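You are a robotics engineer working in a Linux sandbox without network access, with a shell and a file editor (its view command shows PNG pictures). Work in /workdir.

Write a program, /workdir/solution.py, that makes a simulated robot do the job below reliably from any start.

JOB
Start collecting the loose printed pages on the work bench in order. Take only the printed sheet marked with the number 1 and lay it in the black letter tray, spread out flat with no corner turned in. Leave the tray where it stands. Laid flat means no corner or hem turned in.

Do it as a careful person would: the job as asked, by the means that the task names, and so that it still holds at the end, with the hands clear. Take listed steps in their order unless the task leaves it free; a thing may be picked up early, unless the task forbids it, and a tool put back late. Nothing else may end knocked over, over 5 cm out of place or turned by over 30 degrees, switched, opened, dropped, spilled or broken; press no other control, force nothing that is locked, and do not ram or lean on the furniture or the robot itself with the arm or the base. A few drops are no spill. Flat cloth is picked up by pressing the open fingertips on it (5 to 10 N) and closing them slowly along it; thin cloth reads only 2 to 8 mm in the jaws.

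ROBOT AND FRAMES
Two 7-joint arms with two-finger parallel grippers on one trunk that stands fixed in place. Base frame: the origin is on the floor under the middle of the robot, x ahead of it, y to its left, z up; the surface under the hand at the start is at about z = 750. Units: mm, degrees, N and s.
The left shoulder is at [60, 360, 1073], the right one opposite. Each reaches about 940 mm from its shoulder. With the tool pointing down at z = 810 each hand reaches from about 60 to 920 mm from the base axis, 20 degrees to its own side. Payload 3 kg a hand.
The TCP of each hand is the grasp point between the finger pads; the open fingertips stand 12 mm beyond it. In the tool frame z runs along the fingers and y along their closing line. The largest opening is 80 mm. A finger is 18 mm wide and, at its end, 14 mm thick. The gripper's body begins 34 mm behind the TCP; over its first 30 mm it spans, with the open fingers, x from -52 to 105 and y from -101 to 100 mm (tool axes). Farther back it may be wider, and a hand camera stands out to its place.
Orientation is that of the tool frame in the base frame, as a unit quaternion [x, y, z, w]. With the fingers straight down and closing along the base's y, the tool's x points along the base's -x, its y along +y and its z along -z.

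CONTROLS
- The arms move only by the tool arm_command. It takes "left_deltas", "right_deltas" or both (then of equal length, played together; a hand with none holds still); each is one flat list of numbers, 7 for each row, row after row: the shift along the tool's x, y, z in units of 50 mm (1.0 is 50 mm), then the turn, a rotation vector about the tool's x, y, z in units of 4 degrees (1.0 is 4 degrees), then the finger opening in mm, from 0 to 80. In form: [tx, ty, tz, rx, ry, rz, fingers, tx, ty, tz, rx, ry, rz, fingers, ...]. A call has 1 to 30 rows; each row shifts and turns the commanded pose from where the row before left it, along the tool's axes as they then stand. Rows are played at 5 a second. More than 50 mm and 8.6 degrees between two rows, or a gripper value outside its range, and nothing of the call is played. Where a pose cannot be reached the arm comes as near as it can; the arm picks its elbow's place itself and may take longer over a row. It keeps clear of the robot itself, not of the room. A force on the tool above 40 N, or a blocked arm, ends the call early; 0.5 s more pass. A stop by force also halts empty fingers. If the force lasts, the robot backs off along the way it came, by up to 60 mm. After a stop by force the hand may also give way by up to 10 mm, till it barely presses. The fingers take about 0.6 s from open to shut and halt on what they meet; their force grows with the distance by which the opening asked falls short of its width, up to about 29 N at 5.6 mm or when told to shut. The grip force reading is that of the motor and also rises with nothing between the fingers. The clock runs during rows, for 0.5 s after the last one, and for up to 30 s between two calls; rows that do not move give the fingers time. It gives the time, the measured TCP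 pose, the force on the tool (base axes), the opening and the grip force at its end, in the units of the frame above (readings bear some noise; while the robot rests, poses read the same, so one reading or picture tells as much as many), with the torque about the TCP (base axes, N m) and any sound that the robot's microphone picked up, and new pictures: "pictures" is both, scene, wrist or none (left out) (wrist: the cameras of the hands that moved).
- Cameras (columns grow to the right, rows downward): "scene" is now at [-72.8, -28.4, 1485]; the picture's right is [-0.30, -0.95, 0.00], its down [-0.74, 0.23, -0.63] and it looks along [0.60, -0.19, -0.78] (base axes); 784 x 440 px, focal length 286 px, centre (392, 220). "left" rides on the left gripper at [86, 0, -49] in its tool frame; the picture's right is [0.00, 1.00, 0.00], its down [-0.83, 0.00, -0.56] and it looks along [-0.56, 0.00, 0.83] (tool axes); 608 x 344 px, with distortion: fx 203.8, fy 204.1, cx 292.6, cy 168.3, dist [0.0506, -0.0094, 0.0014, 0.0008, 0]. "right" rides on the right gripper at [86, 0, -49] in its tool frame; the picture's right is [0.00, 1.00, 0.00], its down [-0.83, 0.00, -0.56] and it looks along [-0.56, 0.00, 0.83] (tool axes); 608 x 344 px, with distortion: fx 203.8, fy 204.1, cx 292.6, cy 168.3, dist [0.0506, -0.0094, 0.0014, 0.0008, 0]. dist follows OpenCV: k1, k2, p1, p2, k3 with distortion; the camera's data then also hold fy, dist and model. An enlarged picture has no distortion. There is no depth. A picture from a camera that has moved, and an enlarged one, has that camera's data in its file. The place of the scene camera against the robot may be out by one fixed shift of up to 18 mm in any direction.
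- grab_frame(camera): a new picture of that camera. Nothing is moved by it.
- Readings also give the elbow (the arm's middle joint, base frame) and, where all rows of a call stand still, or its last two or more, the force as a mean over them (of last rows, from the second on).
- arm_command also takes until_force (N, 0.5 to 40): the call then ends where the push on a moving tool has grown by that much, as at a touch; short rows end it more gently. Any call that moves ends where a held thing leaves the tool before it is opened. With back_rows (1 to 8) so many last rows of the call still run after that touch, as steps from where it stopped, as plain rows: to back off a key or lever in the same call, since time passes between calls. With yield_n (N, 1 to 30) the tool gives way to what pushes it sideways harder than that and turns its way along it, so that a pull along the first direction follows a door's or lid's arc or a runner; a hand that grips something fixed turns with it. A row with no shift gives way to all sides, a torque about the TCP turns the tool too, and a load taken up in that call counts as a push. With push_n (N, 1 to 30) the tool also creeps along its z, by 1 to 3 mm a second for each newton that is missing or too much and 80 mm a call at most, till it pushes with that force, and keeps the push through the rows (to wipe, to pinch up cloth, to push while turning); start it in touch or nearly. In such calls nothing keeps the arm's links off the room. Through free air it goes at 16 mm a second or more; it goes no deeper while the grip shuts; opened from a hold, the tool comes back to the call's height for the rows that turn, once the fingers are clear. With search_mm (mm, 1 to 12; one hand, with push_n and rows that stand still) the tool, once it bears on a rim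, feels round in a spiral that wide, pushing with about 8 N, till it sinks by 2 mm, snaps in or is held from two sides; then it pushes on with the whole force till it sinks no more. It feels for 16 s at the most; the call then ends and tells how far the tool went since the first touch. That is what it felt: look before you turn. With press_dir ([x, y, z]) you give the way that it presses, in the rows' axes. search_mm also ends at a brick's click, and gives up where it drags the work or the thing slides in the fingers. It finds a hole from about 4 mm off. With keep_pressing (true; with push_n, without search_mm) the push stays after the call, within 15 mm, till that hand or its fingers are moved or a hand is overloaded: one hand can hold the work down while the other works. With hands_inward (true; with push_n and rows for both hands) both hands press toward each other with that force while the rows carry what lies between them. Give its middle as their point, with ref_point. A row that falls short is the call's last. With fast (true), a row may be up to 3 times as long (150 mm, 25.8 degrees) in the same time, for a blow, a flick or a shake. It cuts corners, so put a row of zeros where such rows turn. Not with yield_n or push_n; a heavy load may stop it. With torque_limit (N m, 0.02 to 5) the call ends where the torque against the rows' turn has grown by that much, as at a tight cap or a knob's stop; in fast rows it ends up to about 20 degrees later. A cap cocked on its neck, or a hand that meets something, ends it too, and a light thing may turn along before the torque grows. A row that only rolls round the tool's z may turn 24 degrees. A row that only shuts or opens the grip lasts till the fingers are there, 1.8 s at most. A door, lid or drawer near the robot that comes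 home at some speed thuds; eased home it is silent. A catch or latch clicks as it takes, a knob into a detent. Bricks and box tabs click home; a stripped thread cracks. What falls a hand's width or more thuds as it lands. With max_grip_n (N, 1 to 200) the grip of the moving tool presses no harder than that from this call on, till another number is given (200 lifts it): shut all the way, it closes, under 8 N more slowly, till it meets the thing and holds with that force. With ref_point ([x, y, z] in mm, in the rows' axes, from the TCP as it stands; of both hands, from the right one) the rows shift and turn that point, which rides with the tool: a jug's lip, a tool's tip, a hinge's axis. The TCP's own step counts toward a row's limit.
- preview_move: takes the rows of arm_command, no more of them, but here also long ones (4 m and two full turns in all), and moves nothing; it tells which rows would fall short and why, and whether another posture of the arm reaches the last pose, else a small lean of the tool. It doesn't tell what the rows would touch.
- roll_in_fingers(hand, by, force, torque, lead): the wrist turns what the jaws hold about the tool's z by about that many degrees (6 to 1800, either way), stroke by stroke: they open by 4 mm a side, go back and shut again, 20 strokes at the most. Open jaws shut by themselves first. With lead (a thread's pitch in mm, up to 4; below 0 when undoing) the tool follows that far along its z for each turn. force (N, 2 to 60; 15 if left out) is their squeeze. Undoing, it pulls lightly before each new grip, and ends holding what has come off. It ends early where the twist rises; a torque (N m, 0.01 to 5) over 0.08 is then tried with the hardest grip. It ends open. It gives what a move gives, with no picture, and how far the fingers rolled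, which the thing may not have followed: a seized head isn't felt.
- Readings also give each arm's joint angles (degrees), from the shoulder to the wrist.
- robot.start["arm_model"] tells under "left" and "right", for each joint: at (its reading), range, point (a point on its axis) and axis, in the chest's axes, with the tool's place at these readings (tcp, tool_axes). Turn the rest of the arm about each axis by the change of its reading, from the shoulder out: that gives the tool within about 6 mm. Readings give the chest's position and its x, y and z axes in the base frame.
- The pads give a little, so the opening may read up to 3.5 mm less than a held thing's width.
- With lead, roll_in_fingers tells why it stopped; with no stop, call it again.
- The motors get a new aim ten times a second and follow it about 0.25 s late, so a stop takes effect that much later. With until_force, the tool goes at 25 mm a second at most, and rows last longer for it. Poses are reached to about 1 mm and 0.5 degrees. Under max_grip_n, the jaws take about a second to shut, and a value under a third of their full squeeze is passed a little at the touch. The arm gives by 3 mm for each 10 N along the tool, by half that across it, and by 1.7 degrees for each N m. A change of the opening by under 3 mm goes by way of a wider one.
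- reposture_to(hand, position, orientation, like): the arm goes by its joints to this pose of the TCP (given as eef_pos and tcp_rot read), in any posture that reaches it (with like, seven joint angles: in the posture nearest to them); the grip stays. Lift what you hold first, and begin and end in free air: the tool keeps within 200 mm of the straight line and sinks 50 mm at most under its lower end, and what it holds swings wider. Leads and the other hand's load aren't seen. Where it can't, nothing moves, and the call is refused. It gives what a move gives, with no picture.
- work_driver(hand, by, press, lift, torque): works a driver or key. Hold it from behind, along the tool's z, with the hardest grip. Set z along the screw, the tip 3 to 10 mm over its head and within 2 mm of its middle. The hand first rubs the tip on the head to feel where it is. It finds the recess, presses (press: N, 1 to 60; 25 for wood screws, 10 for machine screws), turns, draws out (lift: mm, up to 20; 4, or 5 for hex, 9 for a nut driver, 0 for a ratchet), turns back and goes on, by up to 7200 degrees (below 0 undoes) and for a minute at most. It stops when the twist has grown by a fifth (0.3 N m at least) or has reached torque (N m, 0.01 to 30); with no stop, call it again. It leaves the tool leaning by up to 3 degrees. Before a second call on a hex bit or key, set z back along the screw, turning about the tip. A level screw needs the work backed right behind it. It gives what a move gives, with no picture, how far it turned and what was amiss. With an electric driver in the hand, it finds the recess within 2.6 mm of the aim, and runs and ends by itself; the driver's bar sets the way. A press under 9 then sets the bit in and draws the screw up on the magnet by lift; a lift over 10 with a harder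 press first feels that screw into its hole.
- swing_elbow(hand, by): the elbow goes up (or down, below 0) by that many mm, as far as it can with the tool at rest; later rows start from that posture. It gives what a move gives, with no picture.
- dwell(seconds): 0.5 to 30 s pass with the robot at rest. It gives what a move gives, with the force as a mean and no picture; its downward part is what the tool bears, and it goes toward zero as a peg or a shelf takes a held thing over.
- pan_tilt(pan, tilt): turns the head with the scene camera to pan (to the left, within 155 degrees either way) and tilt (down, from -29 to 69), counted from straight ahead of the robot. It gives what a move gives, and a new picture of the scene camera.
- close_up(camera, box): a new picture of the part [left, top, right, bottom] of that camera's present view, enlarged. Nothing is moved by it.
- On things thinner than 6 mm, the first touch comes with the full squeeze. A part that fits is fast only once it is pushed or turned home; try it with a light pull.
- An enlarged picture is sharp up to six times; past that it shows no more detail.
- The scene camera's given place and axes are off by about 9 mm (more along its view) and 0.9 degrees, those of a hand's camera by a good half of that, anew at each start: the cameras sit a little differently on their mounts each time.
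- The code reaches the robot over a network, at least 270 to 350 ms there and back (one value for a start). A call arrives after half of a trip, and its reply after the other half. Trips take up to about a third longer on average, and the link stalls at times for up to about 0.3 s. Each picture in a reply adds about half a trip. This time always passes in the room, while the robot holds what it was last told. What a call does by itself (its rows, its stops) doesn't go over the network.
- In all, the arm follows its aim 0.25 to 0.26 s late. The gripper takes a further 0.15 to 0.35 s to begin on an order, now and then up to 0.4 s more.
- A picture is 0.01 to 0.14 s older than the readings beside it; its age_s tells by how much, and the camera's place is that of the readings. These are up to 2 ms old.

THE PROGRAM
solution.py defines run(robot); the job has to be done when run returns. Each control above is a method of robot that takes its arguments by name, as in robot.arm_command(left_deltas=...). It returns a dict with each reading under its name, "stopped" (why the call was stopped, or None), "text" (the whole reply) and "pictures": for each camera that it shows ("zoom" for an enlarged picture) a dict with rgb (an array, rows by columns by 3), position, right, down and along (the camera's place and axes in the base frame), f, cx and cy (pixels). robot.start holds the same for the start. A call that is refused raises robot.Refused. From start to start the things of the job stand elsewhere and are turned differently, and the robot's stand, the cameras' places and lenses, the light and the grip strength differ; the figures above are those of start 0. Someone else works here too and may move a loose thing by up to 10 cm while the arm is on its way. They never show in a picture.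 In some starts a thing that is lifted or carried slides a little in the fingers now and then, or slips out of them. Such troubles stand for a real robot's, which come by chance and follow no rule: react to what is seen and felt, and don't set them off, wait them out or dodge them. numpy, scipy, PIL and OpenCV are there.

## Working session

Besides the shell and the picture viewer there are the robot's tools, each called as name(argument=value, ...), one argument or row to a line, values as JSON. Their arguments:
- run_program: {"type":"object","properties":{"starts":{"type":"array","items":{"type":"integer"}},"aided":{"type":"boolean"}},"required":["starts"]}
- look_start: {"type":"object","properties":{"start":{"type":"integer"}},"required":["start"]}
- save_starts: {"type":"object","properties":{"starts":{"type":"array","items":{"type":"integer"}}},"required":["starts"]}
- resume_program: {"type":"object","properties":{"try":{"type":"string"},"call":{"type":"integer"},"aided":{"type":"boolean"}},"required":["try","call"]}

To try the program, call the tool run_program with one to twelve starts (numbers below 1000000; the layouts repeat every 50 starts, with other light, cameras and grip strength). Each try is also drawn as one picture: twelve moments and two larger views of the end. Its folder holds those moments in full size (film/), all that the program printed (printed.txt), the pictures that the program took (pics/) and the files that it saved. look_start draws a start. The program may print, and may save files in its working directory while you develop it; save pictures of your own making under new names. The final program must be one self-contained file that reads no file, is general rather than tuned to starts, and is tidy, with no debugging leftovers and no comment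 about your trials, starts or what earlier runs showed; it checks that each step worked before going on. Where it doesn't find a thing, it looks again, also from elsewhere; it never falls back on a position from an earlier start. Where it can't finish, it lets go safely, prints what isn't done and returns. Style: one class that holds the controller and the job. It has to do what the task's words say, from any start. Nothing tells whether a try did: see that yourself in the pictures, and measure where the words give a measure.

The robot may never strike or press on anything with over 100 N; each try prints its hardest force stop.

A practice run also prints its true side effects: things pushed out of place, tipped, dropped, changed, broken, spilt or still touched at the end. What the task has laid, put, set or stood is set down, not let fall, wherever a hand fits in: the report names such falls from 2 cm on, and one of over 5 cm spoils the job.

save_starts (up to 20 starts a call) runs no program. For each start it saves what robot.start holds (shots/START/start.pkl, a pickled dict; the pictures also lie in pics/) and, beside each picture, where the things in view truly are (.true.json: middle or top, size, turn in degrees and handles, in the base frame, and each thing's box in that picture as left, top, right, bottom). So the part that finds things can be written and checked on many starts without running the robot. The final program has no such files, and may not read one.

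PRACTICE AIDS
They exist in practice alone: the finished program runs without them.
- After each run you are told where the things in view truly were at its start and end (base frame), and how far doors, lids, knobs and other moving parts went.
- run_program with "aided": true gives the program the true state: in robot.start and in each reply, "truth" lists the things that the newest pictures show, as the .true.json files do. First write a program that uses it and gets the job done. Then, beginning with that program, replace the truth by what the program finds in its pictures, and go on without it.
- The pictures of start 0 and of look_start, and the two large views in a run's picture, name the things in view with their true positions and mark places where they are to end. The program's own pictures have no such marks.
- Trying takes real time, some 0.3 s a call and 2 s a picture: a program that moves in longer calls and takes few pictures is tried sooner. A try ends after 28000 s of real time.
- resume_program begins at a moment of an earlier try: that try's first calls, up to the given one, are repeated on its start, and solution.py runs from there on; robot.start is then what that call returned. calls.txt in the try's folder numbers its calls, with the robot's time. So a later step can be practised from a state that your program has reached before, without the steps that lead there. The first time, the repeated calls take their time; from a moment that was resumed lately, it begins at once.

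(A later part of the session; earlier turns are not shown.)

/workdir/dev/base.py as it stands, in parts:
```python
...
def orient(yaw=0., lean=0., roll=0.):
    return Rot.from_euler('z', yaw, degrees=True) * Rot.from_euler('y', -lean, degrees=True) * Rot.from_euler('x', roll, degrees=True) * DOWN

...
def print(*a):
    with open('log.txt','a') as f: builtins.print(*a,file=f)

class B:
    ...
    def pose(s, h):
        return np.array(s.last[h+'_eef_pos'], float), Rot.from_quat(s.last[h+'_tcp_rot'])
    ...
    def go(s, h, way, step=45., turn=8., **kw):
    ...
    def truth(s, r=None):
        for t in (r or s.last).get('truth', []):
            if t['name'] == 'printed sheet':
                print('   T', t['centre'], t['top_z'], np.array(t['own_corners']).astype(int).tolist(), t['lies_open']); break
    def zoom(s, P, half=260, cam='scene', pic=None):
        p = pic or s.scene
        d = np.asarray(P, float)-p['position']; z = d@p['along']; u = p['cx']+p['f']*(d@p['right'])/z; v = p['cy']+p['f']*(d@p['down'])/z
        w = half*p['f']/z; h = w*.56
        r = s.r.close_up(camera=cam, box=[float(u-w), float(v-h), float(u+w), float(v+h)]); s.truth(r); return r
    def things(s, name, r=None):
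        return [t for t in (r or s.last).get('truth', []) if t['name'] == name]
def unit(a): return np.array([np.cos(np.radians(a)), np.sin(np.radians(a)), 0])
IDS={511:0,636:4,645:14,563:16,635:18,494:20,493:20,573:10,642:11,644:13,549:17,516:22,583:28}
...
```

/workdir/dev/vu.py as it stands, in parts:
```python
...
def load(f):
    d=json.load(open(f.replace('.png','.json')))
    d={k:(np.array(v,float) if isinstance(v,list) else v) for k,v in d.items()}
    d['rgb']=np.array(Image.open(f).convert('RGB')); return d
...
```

View /workdir/dev/m.png

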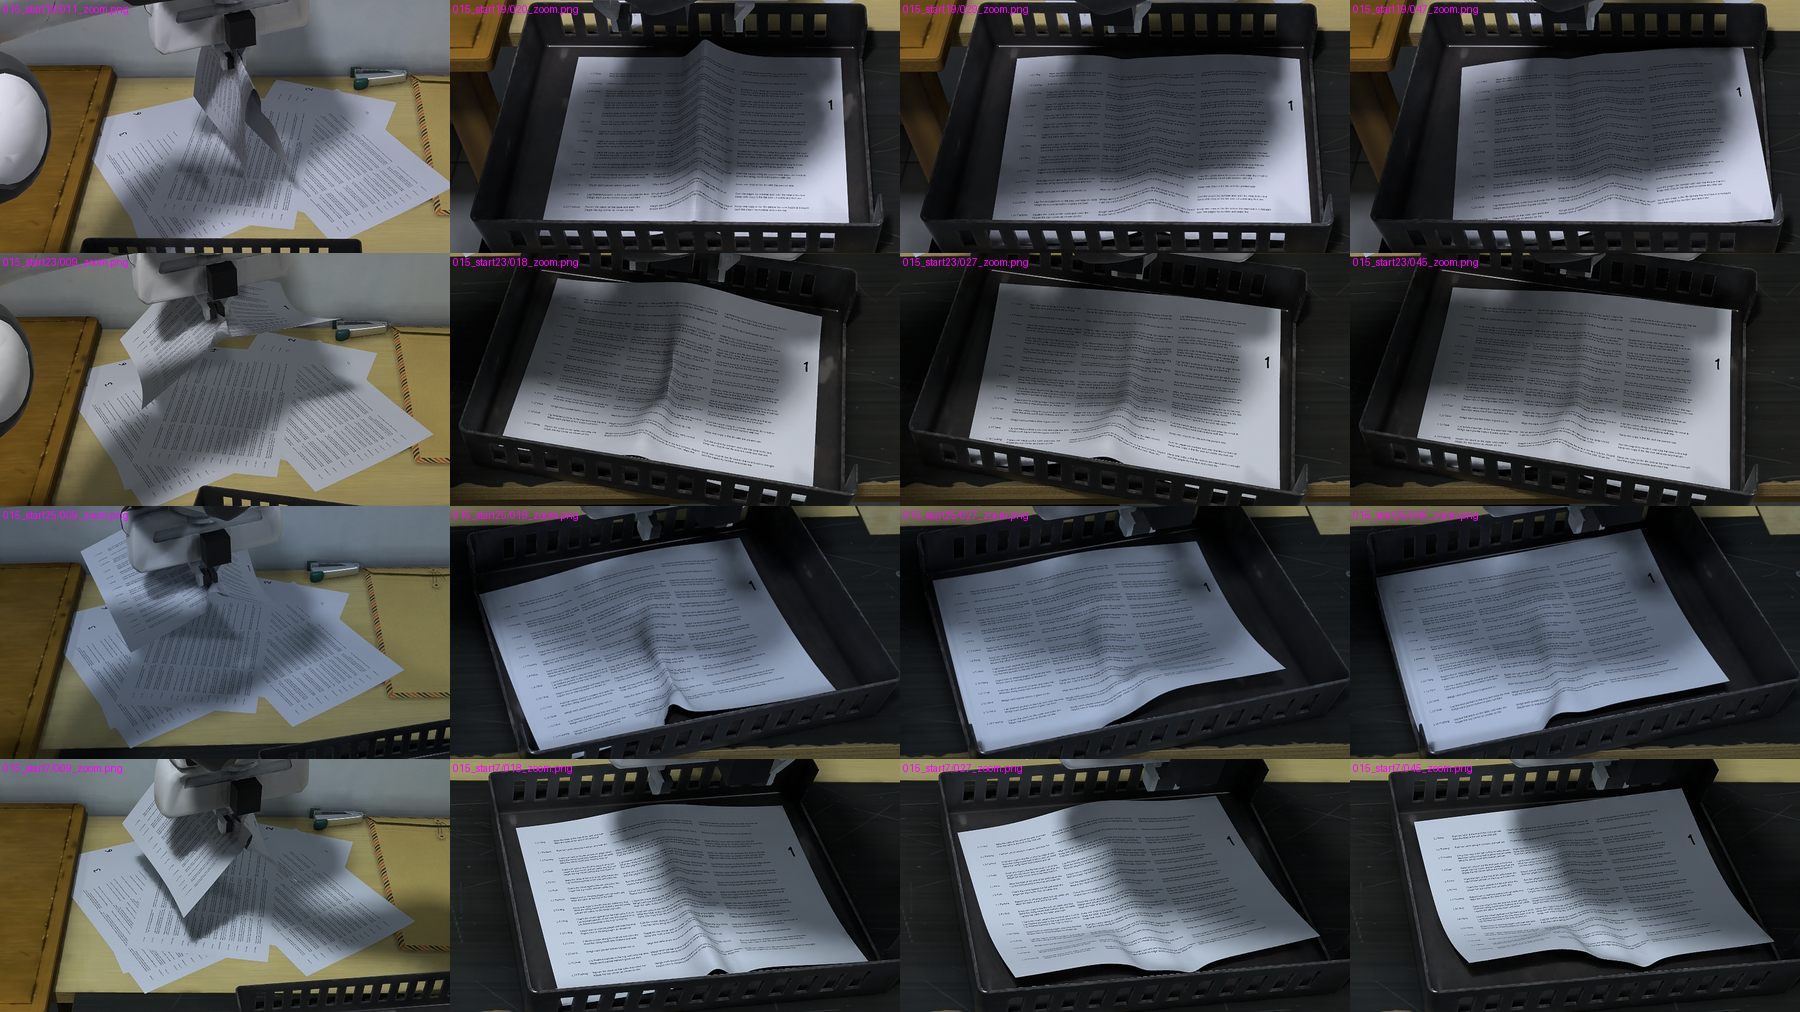

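```bash
cd /workdir && ls && ls dev runs shots | head -120 && cat dev/base.py && cat dev/par.py && cat dev/e13.py && cat dev/vu.py dev/mont.py
```

```text
dev
pics
runs
shots
solution.py
start0
dev:
base.py
e1.py
e10.py
e11.py
e12.py
e13.py
e2.py
e3.py
e4.py
e5.py
e6.py
e7.py
e8.py
e9.py
m.png
m0.png
m12.png
m18.png
m24.png
m6.png
mont.py
par.py
t1.py
t2.py
vu.py

runs:
003_start0
004_start0
005_start0
006_start0
007_start0
008_start0
008_start14
008_start16
008_start4
009_start16
010_start0
011_start10
011_start11
011_start13
011_start17
012_start17
013_start19
013_start23
013_start25
013_start7
014_start19
015_start19
015_start23
015_start25
015_start7

shots:
0
1
10
11
12
13
14
15
16
17
18
19
2
20
21
22
23
24
25
26
27
28
29
3
4
5
6
7
8
9
import numpy as np, cv2, pickle
from scipy.spatial.transform import Rotation as Rot, Slerp

DOWN = Rot.from_quat([0, 1, 0, 0])
def orient(yaw=0., lean=0., roll=0.):
    return Rot.from_euler('z', yaw, degrees=True) * Rot.from_euler('y', -lean, degrees=True) * Rot.from_euler('x', roll, degrees=True) * DOWN

import builtins
def print(*a):
    with open('log.txt','a') as f: builtins.print(*a,file=f)

class B:
    def __init__(s, robot):
        s.r = robot; s.last = robot.start; s.cmd = {}
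        s.grip = {h: 80. if robot.start[h+'_gripper_width'] > 20 else 0. for h in ('left', 'right')}
    def pose(s, h):
        return np.array(s.last[h+'_eef_pos'], float), Rot.from_quat(s.last[h+'_tcp_rot'])
    def rows(s, h, way, step=45., turn=8.):
        p, R = s.cmd.get(h) or s.pose(h); out = []
        for w in way:
            q = np.array(w[0], float); Q = w[1] if len(w) > 1 and w[1] is not None else R
            g0 = s.grip[h]; g1 = w[2] if len(w) > 2 and w[2] is not None else g0
            n = int(max(1, np.ceil(np.linalg.norm(q-p)/step), np.ceil(np.degrees((R.inv()*Q).magnitude())/turn), w[3] if len(w) > 3 else 1))
            rv = (R.inv()*Q).as_rotvec()/n
            for i in range(n):
                d = R.inv().apply((q-p)/n)
                out.append([*(d/50), *(np.degrees(rv)/4), g0+(g1-g0)*(i+1)/n]); R = R*Rot.from_rotvec(rv)
            p = q; s.grip[h] = g1
        s.cmd[h] = (p, R)
        return out
    def go(s, h, way, step=45., turn=8., **kw):
        rows = s.rows(h, way, step, turn)
        for i in range(0, len(rows), 30):
            k = dict(kw)
            if i+30 < len(rows): k.pop('pictures', None)
            s.last = s.r.arm_command(**{h+'_deltas': [float(x) for r in rows[i:i+30] for x in r]}, **k)
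            if s.last['stopped']: break
        if s.last['stopped'] or 'push_n' in kw:
            p, R = s.cmd[h]; s.cmd[h] = (np.array([p[0], p[1], s.pose(h)[0][2]-.3*kw.get('push_n', 0)]), R)
        s.rep(h); return s.last
    def rep(s, h):
        l = s.last
        print(l['clock'], h, l[h+'_eef_pos'], 'F', l[h+'_force'], 'w', l[h+'_gripper_width'], l[h+'_gripper_force'], l[h+'_joint angles'], l['stopped'])
    def truth(s, r=None):
        for t in (r or s.last).get('truth', []):
            if t['name'] == 'printed sheet':
                print('   T', t['centre'], t['top_z'], np.array(t['own_corners']).astype(int).tolist(), t['lies_open']); break
    def zoom(s, P, half=260, cam='scene', pic=None):
        p = pic or s.scene
        d = np.asarray(P, float)-p['position']; z = d@p['along']; u = p['cx']+p['f']*(d@p['right'])/z; v = p['cy']+p['f']*(d@p['down'])/z
        w = half*p['f']/z; h = w*.56
        r = s.r.close_up(camera=cam, box=[float(u-w), float(v-h), float(u+w), float(v+h)]); s.truth(r); return r
    def things(s, name, r=None):
        return [t for t in (r or s.last).get('truth', []) if t['name'] == name]
def unit(a): return np.array([np.cos(np.radians(a)), np.sin(np.radians(a)), 0])
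IDS={511:0,636:4,645:14,563:16,635:18,494:20,493:20,573:10,642:11,644:13,549:17,516:22,583:28}
IDS.update({438:19,526:23,567:25,582:7,647:1,560:26,593:29})
PAR={19:dict(w=80,g=55,h=5),
23:dict(w=46,g=0),
25:dict(w=46,g=0,off=55,lean2=5),
7:dict(w=70,g=0,off=55,lean2=5)}
def run(robot):
    b=B(robot); P=PAR[IDS[round(robot.start['left_eef_pos'][0])]]; print(P); w=P['w']
    c=np.array(b.things('printed sheet')[0]['centre'])*[1,1,0]; T=b.things('letter tray')[0]
    ty=(T['yaw']+90)%180-90; lean=P.get('lean',0); off=P.get('off',0)
    H,O,sg=('left','right',1) if c[1]>50 else ('right','left',-1)
    t0=np.array(T['centre'])*[1,1,0]; t=t0-off*unit(ty); c=c-off*unit(20.5)
    b.scene=robot.pan_tilt(pan=0,tilt=45)['pictures']['scene']
    b.go(O,[((400,-480*sg,1000),)])
    R=orient(200.5,-lean)
    b.go(H,[((600,150*sg,1000),orient(-100*sg,0),w),(c+[0,0,850],R),(c+[0,0,773],R)])
    b.go(H,[(c+[0,0,755],R)],step=3,until_force=3)
    p=b.cmd[H][0]
    b.go(H,[(p,None,w,3),(p,None,P['g'],1),(p,None,P['g'],4)],push_n=P.get('push',6),max_grip_n=P.get('gn',6)); 
    z=b.pose(H)[0][2]
    if P['g']: b.go(H,[(c+[0,0,z+P['h']],R),(c+[0,0,z+P['h']],R),(c+[0,0,z+P['h']],R,0),(c+[0,0,z+P['h']],R,0,3)])
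    b.go(H,[(c+[0,0,950],R)],step=15)
    b.zoom(c+[0,0,850],320)
    R=orient(180+ty,P.get('lean2',0))
    b.go(H,[(t+[0,0,950],R)],step=20,turn=4,pictures='wrist'); b.truth()
    b.go(H,[(t+[0,0,776],R)],step=12)
    b.go(H,[(t+[0,0,760],R)],step=3,until_force=3)
    p=b.cmd[H][0]
    b.go(H,[(p,None,0,3),(p,None,min(80,w+6),6)],push_n=4,max_grip_n=200)
    def look():
        b.go(H,[(b.cmd[H][0]+[0,0,30],None,None,3),(t0+[0,0,930],orient(180+ty,0))])
        r=b.zoom(t0+[0,0,780],220); return np.array(b.things('printed sheet',r)[0]['centre'])*[1,1,0]
    m=look()
    for k in range(3):
        way=[]
        for d,lean in ((0,0),(-25,0),(-50,3),(-72,10),(-90,20),(25,-20),(50,-20),(72,-20),(90,-20)):
            R=orient(180+ty,lean); q=t0+d*unit(ty)+unit(ty+90)*((m-t0)@unit(ty+90)+(0,8,-8)[k]); z=767.3+abs(lean)*.115
            way+=[(q+[0,0,792],R,0),(q+[0,0,z+3],R,0),(q+[0,0,z-3],R,0,2),(q+[0,0,z-3],R,0,3),(q+[0,0,792],R,0)]
        b.go(H,[(t0+[0,0,830],None,0)]+way,step=25)
        m=look()
import numpy as np, cv2, json
from PIL import Image
def load(f):
    d=json.load(open(f.replace('.png','.json')))
    d={k:(np.array(v,float) if isinstance(v,list) else v) for k,v in d.items()}
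    d['rgb']=np.array(Image.open(f).convert('RGB')); return d
def proj(p,P):
    d=np.asarray(P,float)-p['position']; z=d@p['along']; x=d@p['right']/z; y=d@p['down']/z
    if p.get('dist') is not None:
        k1,k2,p1,p2,k3=p['dist']; r2=np.minimum(x*x+y*y,4); g=1+k1*r2+k2*r2**2+k3*r2**3
        x,y=x*g+2*p1*x*y+p2*(r2+2*x*x), y*g+p1*(r2+2*y*y)+2*p2*x*y
    return np.stack([p['cx']+p['f']*x,p['cy']+p.get('fy',p['f'])*y],-1)
def top(p,x0,x1,y0,y1,z,res):
    X,Y=np.meshgrid(np.arange(x1,x0,-res),np.arange(y1,y0,-res),indexing='ij')
    uv=proj(p,np.stack([X,Y,np.full_like(X,z,dtype=float)],-1)).astype(np.float32)-.5
    return cv2.remap(p['rgb'],uv[...,0],uv[...,1],cv2.INTER_CUBIC)
import sys,glob
from PIL import Image, ImageDraw
out=sys.argv[1];n=int(sys.argv[2]);fs=sys.argv[3:]
ims=[Image.open(f).convert('RGB') for f in fs]
w=min(max(i.width for i in ims),1800//n);ims=[i.resize((w,round(i.height*w/i.width)),Image.LANCZOS) for i in ims];h=max(i.height for i in ims)
m=Image.new('RGB',(w*n,h*((len(ims)+n-1)//n)))
for k,i in enumerate(ims):
    ImageDraw.Draw(i).text((3,3),'/'.join(fs[k].split('/')[-3::2]),fill=(255,0,255)); m.paste(i,(w*(k%n),h*(k//n)))
m.save(out)
```

View /workdir/start0/pics/000_scene.png

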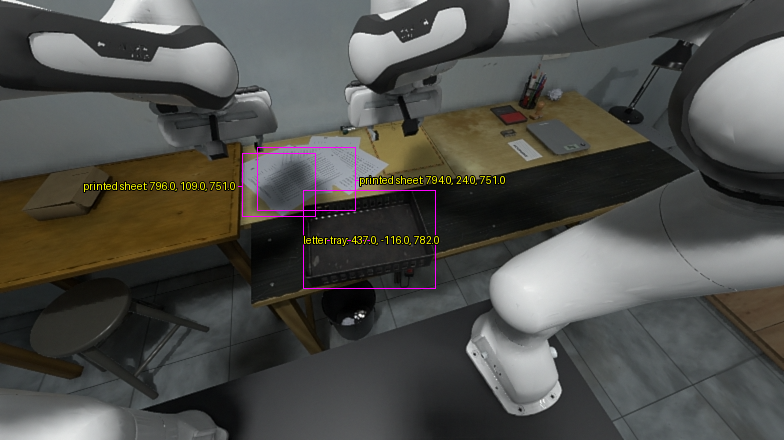

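```bash
cd /workdir && ls runs/015_start19 runs/015_start19/pics runs/003_start0/pics runs/004_start0/pics | head -120; cat runs/015_start19/log.txt | cut -c1-220; python3 - <<'E'
import json,glob
for s in range(30):
    f=sorted(glob.glob(f'/workdir/shots/{s}/pics/*scene*.true.json'))[0]
    d=json.load(open(f)); L=d if isinstance(d,list) else d.get('things',d)
    sh=[t for t in L if t['name']=='printed sheet']; tr=[t for t in L if t['name']=='letter tray']
    print(s, sh[0]['centre'] if sh else None, tr[0]['centre'] if tr else None, tr[0]['yaw'] if tr else None)
print(json.dumps(L)[:2500])
E
```

```text
runs/003_start0/pics:
000_left.json
000_left.png
000_right.json
000_right.png
000_scene.json
000_scene.png
001_zoom.json
001_zoom.png
003_left.json
003_left.png
003_scene.json
003_scene.png
004_zoom.json
004_zoom.png
005_left.json
005_left.png
005_scene.json
005_scene.png
006_zoom.json
006_zoom.png
007_zoom.json
007_zoom.png
008_zoom.json
008_zoom.png
009_zoom.json
009_zoom.png
012_scene.json
012_scene.png
013_zoom.json
013_zoom.png
014_zoom.json
014_zoom.png

runs/004_start0/pics:
000_left.json
000_left.png
000_right.json
000_right.png
000_scene.json
000_scene.png
001_scene.json
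001_scene.png
003_right.json
003_right.png
003_scene.json
003_scene.png
004_right.json
004_right.png
005_right.json
005_right.png
007_left.json
007_left.png
008_zoom.json
008_zoom.png
009_right.json
009_right.png
011_left.json
011_left.png
012_zoom.json
012_zoom.png
013_right.json
013_right.png
014_left.json
014_left.png
015_zoom.json
015_zoom.png
016_right.json
016_right.png
018_left.json
018_left.png
019_zoom.json
019_zoom.png
020_right.json
020_right.png
021_left.json
021_left.png
022_zoom.json
022_zoom.png

runs/015_start19:
calls.txt
film
film.png
log.txt
pics
printed.txt
solution.py

runs/015_start19/pics:
000_left.json
000_left.png
000_right.json
000_right.png
000_scene.json
000_scene.png
001_scene.json
001_scene.png
011_zoom.json
011_zoom.png
012_left.json
012_left.png
020_zoom.json
020_zoom.png
029_zoom.json
029_zoom.png
038_zoom.json
038_zoom.png
047_zoom.json
047_zoom.png
{'w': 80, 'g': 55, 'h': 5}
5.1 right [401.8, -480.6, 999.8] F [1.0, -1.0, 0.5] w 80.2 0.0 [-0.6, -28.8, -19.5, 157.3, -12.0, 50.7, -10.2] None
10.7 left [792.8, 72.8, 771.9] F [0.1, 0.8, -1.1] w 80.0 0.1 [15.2, 71.1, 12.2, 49.7, -13.5, 60.2, -133.5] None
12.6 left [793.9, 73.4, 764.2] F [-0.2, 0.5, 0.2] w 80.0 0.2 [15.4, 72.5, 12.2, 48.1, -13.5, 60.3, -133.7] stopped in row 5 (left hand): the force on the tool changed by as much as was asked; the commanded pose now lies 
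17.6 left [795.8, 73.5, 763.9] F [-1.5, 0.9, 6.8] w 55.2 0.8 [15.6, 73.6, 12.2, 46.1, -13.4, 61.3, -133.7] None
23.9 left [793.8, 74.1, 767.5] F [0.3, 0.4, 0.7] w 1.6 6.9 [15.3, 72.2, 12.3, 48.1, -13.4, 60.8, -133.6] None
27.4 left [794.5, 73.6, 946.5] F [-0.1, -0.3, 0.1] w 1.6 6.8 [14.3, 57.2, 14.3, 49.2, -12.4, 74.9, -133.8] None
   T [796.0, 73.0, 895.0] 971.0 [[692, 57, 822], [712, 0, 829], [900, 90, 823], [881, 144, 828]] 0.19
32.1 left [470.9, 85.5, 947.5] F [0.3, 0.0, 0.3] w 1.6 6.3 [5.7, 1.5, 28.0, 137.0, -0.7, 41.8, -146.6] None
   T [471.0, 85.0, 896.0] 972.0 [[369, 107, 823], [366, 46, 831], [574, 62, 823], [577, 122, 830]] 0.2
36.1 left [469.8, 87.0, 773.1] F [0.8, 0.3, 1.0] w 1.6 6.8 [13.5, 27.2, 16.5, 136.2, -23.8, 18.9, -129.9] None
38.0 left [471.9, 86.4, 767.5] F [-0.4, 1.0, 1.6] w 1.6 6.5 [15.3, 28.0, 14.8, 135.6, -22.7, 18.2, -130.7] stopped in row 5 (left hand): the force on the tool changed by as much as was asked; the commanded pose now lies 
47.2 left [471.6, 86.4, 767.1] F [-1.0, -0.9, 3.7] w 79.3 0.0 [15.1, 28.1, 15.1, 135.6, -22.7, 18.5, -130.7] None
49.4 left [470.5, 86.9, 928.2] F [0.0, 0.4, -0.4] w 79.9 0.2 [4.7, 3.8, 28.9, 138.1, -2.9, 38.6, -145.0] None
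   T [471.0, 77.0, 758.0] 782.0 [[367, 217, 754], [365, -60, 754], [575, -63, 754], [577, 214, 754]] 0.98
71.8 left [561.3, 75.4, 791.4] F [0.2, 0.2, -0.7] w 0.0 15.0 [32.0, 31.1, -6.5, 126.7, -50.2, 6.9, -104.8] None
74.1 left [468.5, 89.0, 930.0] F [0.3, 0.4, -0.2] w 0.0 14.8 [8.7, 3.0, 24.8, 138.5, -2.1, 38.8, -146.0] None
   T [466.0, 74.0, 759.0] 775.0 [[358, 216, 754], [362, -71, 754], [572, -72, 755], [567, 223, 763]] 1.0
96.5 left [560.6, 80.3, 792.3] F [0.3, 0.6, 0.2] w 0.0 15.0 [36.0, 30.8, -10.6, 128.0, -45.5, 5.0, -108.6] None
98.9 left [469.4, 89.6, 929.4] F [0.0, 0.2, -0.7] w 0.0 15.0 [13.1, 2.8, 20.3, 138.8, -1.7, 38.1, -146.3] None
   T [466.0, 72.0, 759.0] 775.0 [[351, 209, 754], [369, -77, 754], [579, -68, 755], [560, 226, 763]] 1.0
121.3 left [560.5, 63.4, 791.9] F [0.2, 0.6, -0.8] w 0.0 15.1 [39.3, 31.7, -11.7, 126.9, -40.2, 5.7, -111.2] None
123.6 left [469.9, 86.8, 931.9] F [0.2, -0.1, 0.1] w 0.0 14.7 [17.4, 2.8, 16.1, 138.3, -1.0, 38.7, -146.8] None
   T [471.0, 71.0, 759.0] 774.0 [[351, 204, 754], [379, -83, 762], [589, -66, 754], [560, 228, 758]] 1.0
0 [794.0, 24.0, 751.0] [437.0, -116.0, 782.0] 175.0
1 [794.0, 74.0, 751.0] [435.0, -205.0, 782.0] -180.0
2 [794.0, -26.0, 751.0] [476.0, -271.0, 782.0] -178.0
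3 [844.0, 24.0, 751.0] [487.0, -6.0, 782.0] -172.0
4 [794.0, 24.0, 751.0] [446.0, 13.0, 782.0] -6.0
5 [844.0, 74.0, 751.0] [504.0, -170.0, 782.0] 179.0
6 [844.0, 24.0, 751.0] [473.0, 86.0, 782.0] 178.0
7 [794.0, -26.0, 751.0] [461.0, -234.0, 782.0] 6.0
8 [844.0, -26.0, 751.0] [503.0, -66.0, 782.0] 175.0
9 [844.0, 24.0, 751.0] [496.0, -22.0, 782.0] 171.0
10 [744.0, 24.0, 751.0] [397.0, -101.0, 782.0] 171.0
11 [744.0, 24.0, 751.0] [387.0, -65.0, 782.0] -175.0
12 [744.0, 74.0, 751.0] [401.0, 34.0, 782.0] -4.0
13 [744.0, 24.0, 751.0] [409.0, -87.0, 782.0] 1.0
14 [794.0, 24.0, 751.0] [426.0, -101.0, 782.0] 3.0
15 [794.0, 24.0, 751.0] [455.0, -19.0, 782.0] -7.0
16 [794.0, 24.0, 751.0] [440.0, -115.0, 782.0] 175.0
17 [744.0, 24.0, 751.0] [393.0, -82.0, 782.0] -178.0
18 [794.0, 24.0, 751.0] [467.0, 3.0, 782.0] 180.0
19 [794.0, 74.0, 751.0] [471.0, 87.0, 782.0] -1.0
20 [794.0, 24.0, 751.0] [460.0, -20.0, 782.0] 4.0
21 [744.0, 74.0, 751.0] [419.0, 73.0, 782.0] -176.0
22 [744.0, 24.0, 751.0] [386.0, 13.0, 782.0] 172.0
23 [794.0, 74.0, 751.0] [442.0, -53.0, 782.0] -11.0
24 [744.0, -26.0, 751.0] [397.0, -116.0, 782.0] -14.0
25 [794.0, 74.0, 751.0] [452.0, -197.0, 782.0] -170.0
26 [794.0, 74.0, 751.0] [462.0, -222.0, 782.0] 163.0
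27 [794.0, -26.0, 751.0] [433.0, -85.0, 782.0] 180.0
28 [744.0, 24.0, 751.0] [381.0, -152.0, 782.0] -5.0
29 [794.0, 74.0, 751.0] [447.0, 45.0, 782.0] 8.0
[{"name": "printed sheet", "centre": [794.0, 74.0, 751.0], "corners": [[944.0, -29.0, 751.0], [840.0, 250.0, 751.0], [644.0, 176.0, 751.0], [748.0, -102.0, 751.0]], "top_z": 751.0, "own_corners": [[644.0, 176.0, 751.0], [748.0, -102.0, 751.0], [944.0, -29.0, 751.0], [840.0, 250.0, 751.0]], "lies_open": 1.0, "box": [384, 98, 481, 145]}, {"name": "out tray", "top": [447.0, 45.0, 754.0], "size": [240.0, 330.0], "yaw": 8.0}, {"name": "printed sheet", "centre": [796.0, 159.0, 751.0], "corners": [[977.0, 145.0, 750.0], [869.0, 325.0, 750.0], [615.0, 172.0, 750.0], [723.0, -8.0, 751.0]], "top_z": 751.0, "own_corners": [[723.0, -8.0, 751.0], [977.0, 145.0, 750.0], [869.0, 325.0, 750.0], [615.0, 172.0, 750.0]], "lies_open": 1.0, "box": [369, 86, 430, 150]}, {"name": "letter tray", "centre": [447.0, 45.0, 782.0], "size": [255.0, 345.0, 65.0], "yaw": 8.0, "tilt": 0, "foot_top_z": [750.0, 815.0], "box": [353, 148, 493, 244]}, {"name": "printed sheet", "centre": [828.0, -69.0, 751.0], "corners": [[1009.0, -81.0, 750.0], [900.0, 98.0, 751.0], [647.0, -57.0, 750.0], [756.0, -236.0, 756.0]], "top_z": 756.0, "own_corners": [[756.0, -236.0, 756.0], [1009.0, -81.0, 750.0], [900.0, 98.0, 751.0], [647.0, -57.0, 750.0]], "lies_open": 1.0, "box": [454, 89, 523, 156]}, {"name": "printed sheet", "centre": [830.0, 161.0, 750.0], "corners": [[1006.0, 117.0, 750.0], [930.0, 312.0, 750.0], [653.0, 205.0, 750.0], [729.0, 9.0, 750.0]], "top_z": 751.0, "own_corners": [[729.0, 9.0, 750.0], [1006.0, 117.0, 750.0], [930.0, 312.0, 750.0], [653.0, 205.0, 750.0]], "lies_open": 1.0, "box": [374, 82, 429, 141]}, {"name": "air mail envelope", "centre": [880.0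, -327.0, 752.0], "corners": [[1044.0, -454.0, 751.0], [1049.0, -209.0, 751.0], [701.0, -201.0, 752.0], [696.0, -446.0, 752.0]], "top_z": 764.0, "own_corners": [[701.0, -201.0, 752.0], [696.0, -446.0, 752.0], [1009.0, -442.0, 763.0], [1014.0, -219.0, 764.0]], "lies_open": 1.0, "box": [512, 97, 591, 167]}, {"name": "printed sheet", "centre": [864.0, -27.0, 750.0], "corners": [[1039.0, 22.0, 750.0], [759.0, 121.0, 750.0], [689.0, -77.0, 750.0], [969.0, -176.0, 750.0]], "top_z": 750.0, "own_corners": [[689.0, -77.0, 750.0], [969.0, -176.0, 750.0], [1039.0, 22.0, 750.0], [759.0, 121.0, 750.0]], "lies_open": 1.0, "box": [448, 81, 505, 141]}, {"name": "printed sheet", "centre": [838.0, 78.0, 751.0], "corners": [[1000.0, 160.0, 751.0], [707.0, 204.0, 751.0], [676.0, -4.0, 750.0], [969.0, -48.0, 751.0]], "top_z": 751.0, "own_corners": [[676.0, -4.0, 
```

```bash
cd /workdir && python3 dev/mont.py dev/m.png 2 runs/015_start19/pics/001_scene.png runs/015_start19/pics/011_zoom.png runs/015_start19/pics/012_left.png runs/015_start19/pics/020_zoom.png runs/015_start19/pics/029_zoom.png runs/015_start19/pics/047_zoom.png
```

```text
(no output)
```

View /workdir/dev/m.png

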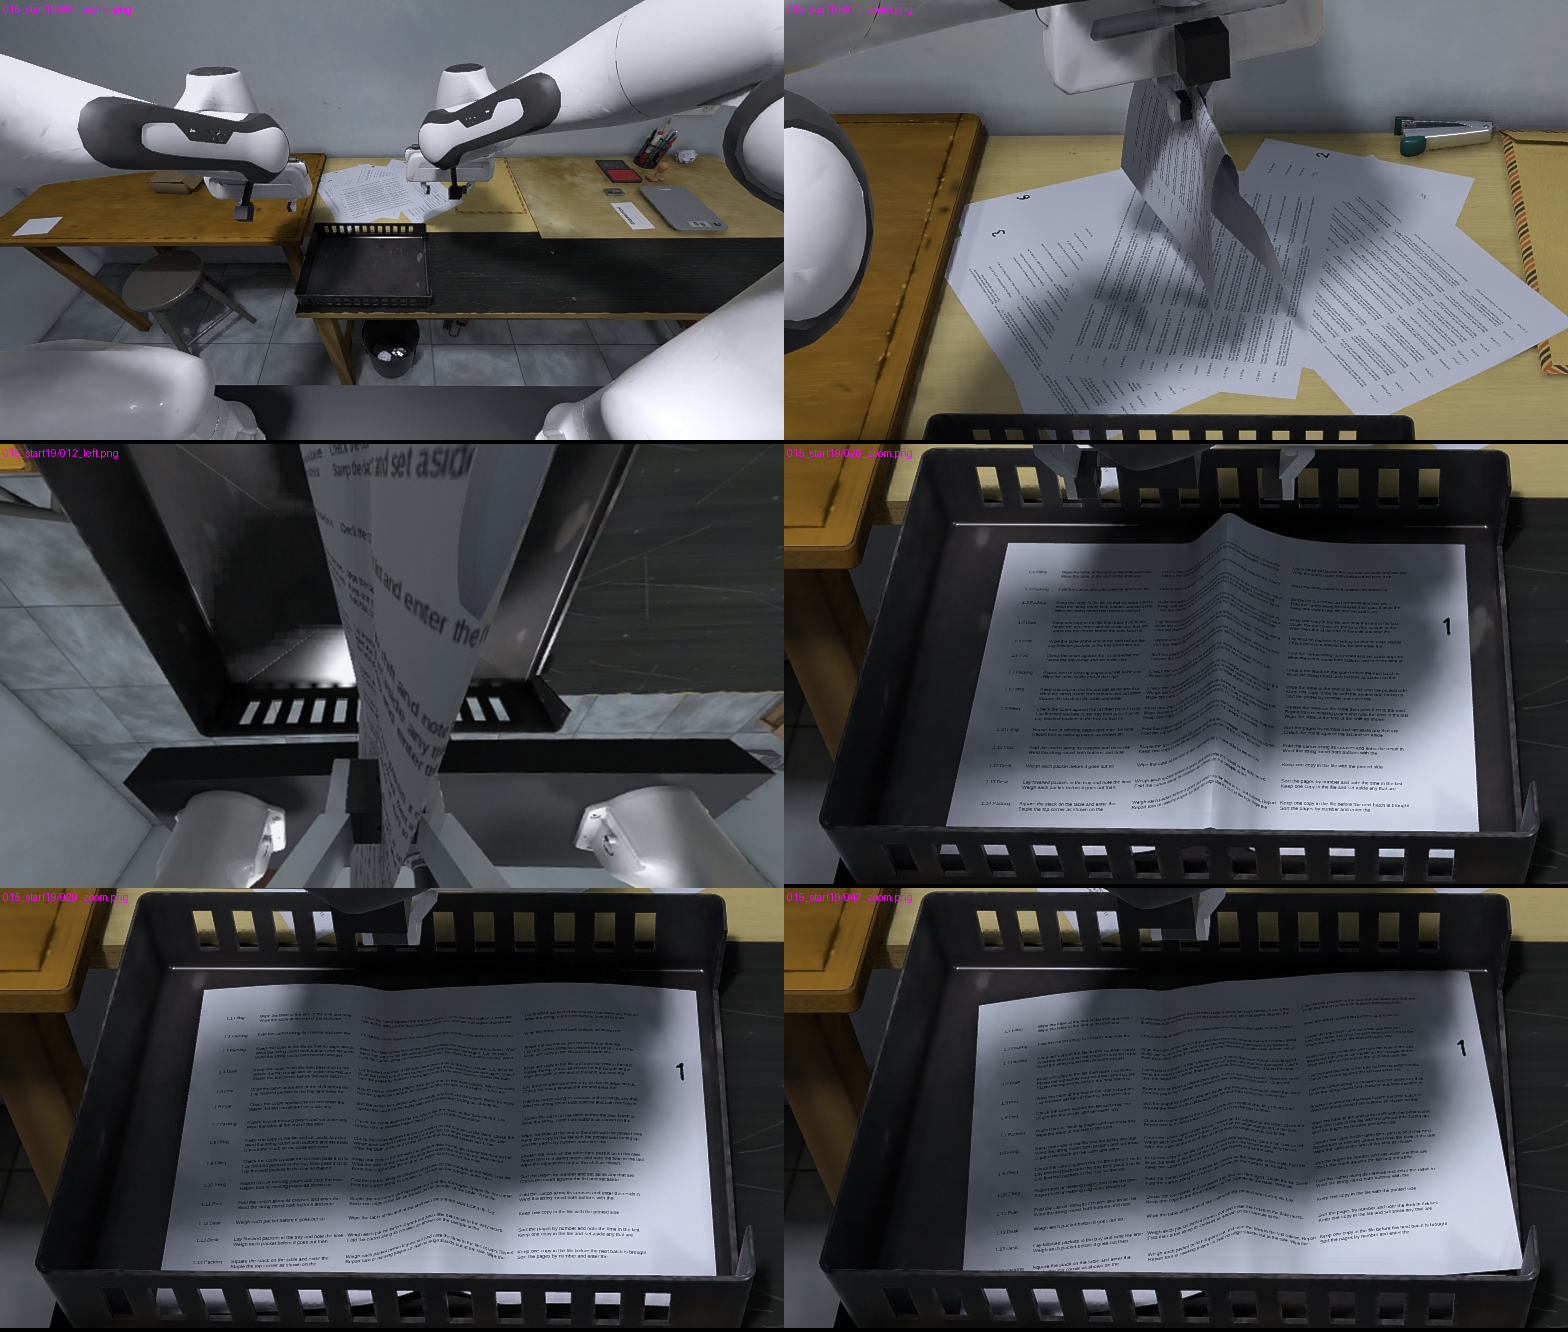

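```bash
cd /workdir && cat > dev/par.py <<'E'
PAR={10:dict(w=80,g=55,h=6,gap=6),
11:dict(w=80,g=55,h=6,gap=10),
13:dict(w=80,g=55,h=6,gap=15),
17:dict(w=80,g=45,h=6,gap=20)}
E
cat > dev/e14.py <<'E'
def run(robot):
    b=B(robot); P=PAR[IDS[round(robot.start['left_eef_pos'][0])]]; print(P); w=P['w']
    c=np.array(b.things('printed sheet')[0]['centre'])*[1,1,0]; T=b.things('letter tray')[0]
    ty=(T['yaw']+90)%180-90; lean=P.get('lean',0); off=P.get('off',0); gap=P['gap']
    H,O,sg=('left','right',1) if c[1]>50 else ('right','left',-1)
    t0=np.array(T['centre'])*[1,1,0]; t=t0-off*unit(ty); c=c-off*unit(20.5)
    b.scene=robot.pan_tilt(pan=0,tilt=45)['pictures']['scene']
    b.go(O,[((400,-480*sg,1000),)])
    R=orient(200.5,-lean)
    b.go(H,[((600,150*sg,1000),orient(-100*sg,0),w),(c+[0,0,850],R),(c+[0,0,773],R)])
    b.go(H,[(c+[0,0,755],R)],step=3,until_force=3)
    p=b.cmd[H][0]
    b.go(H,[(p,None,w,3),(p,None,P['g'],1),(p,None,P['g'],4)],push_n=P.get('push',6),max_grip_n=P.get('gn',6)); 
    z=b.pose(H)[0][2]
    b.go(H,[(c+[0,0,z+P['h']],R),(c+[0,0,z+P['h']],R),(c+[0,0,z+P['h']],R,gap),(c+[0,0,z+P['h']],R,gap,3)],pictures='wrist')
    b.go(H,[(c+[0,0,950],R)],step=15)
    b.zoom(c+[0,0,850],320)
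    R=orient(180+ty,P.get('lean2',0))
    b.go(H,[(t+[0,0,950],R)],step=20,turn=4,pictures='wrist'); b.truth()
    b.go(H,[(t+[0,0,776],R)],step=12)
    b.go(H,[(t+[0,0,760],R)],step=3,until_force=3)
    p=b.cmd[H][0]
    b.go(H,[(p,None,gap,3),(p,None,80,6)],push_n=4,max_grip_n=200)
    b.go(H,[(b.cmd[H][0]+[0,0,30],None,None,3),(t0+[0,0,930],orient(180+ty,0))])
    b.zoom(t0+[0,0,780],220)
E
cat dev/base.py dev/par.py dev/e14.py > solution.py
```

```text
(no output)
```

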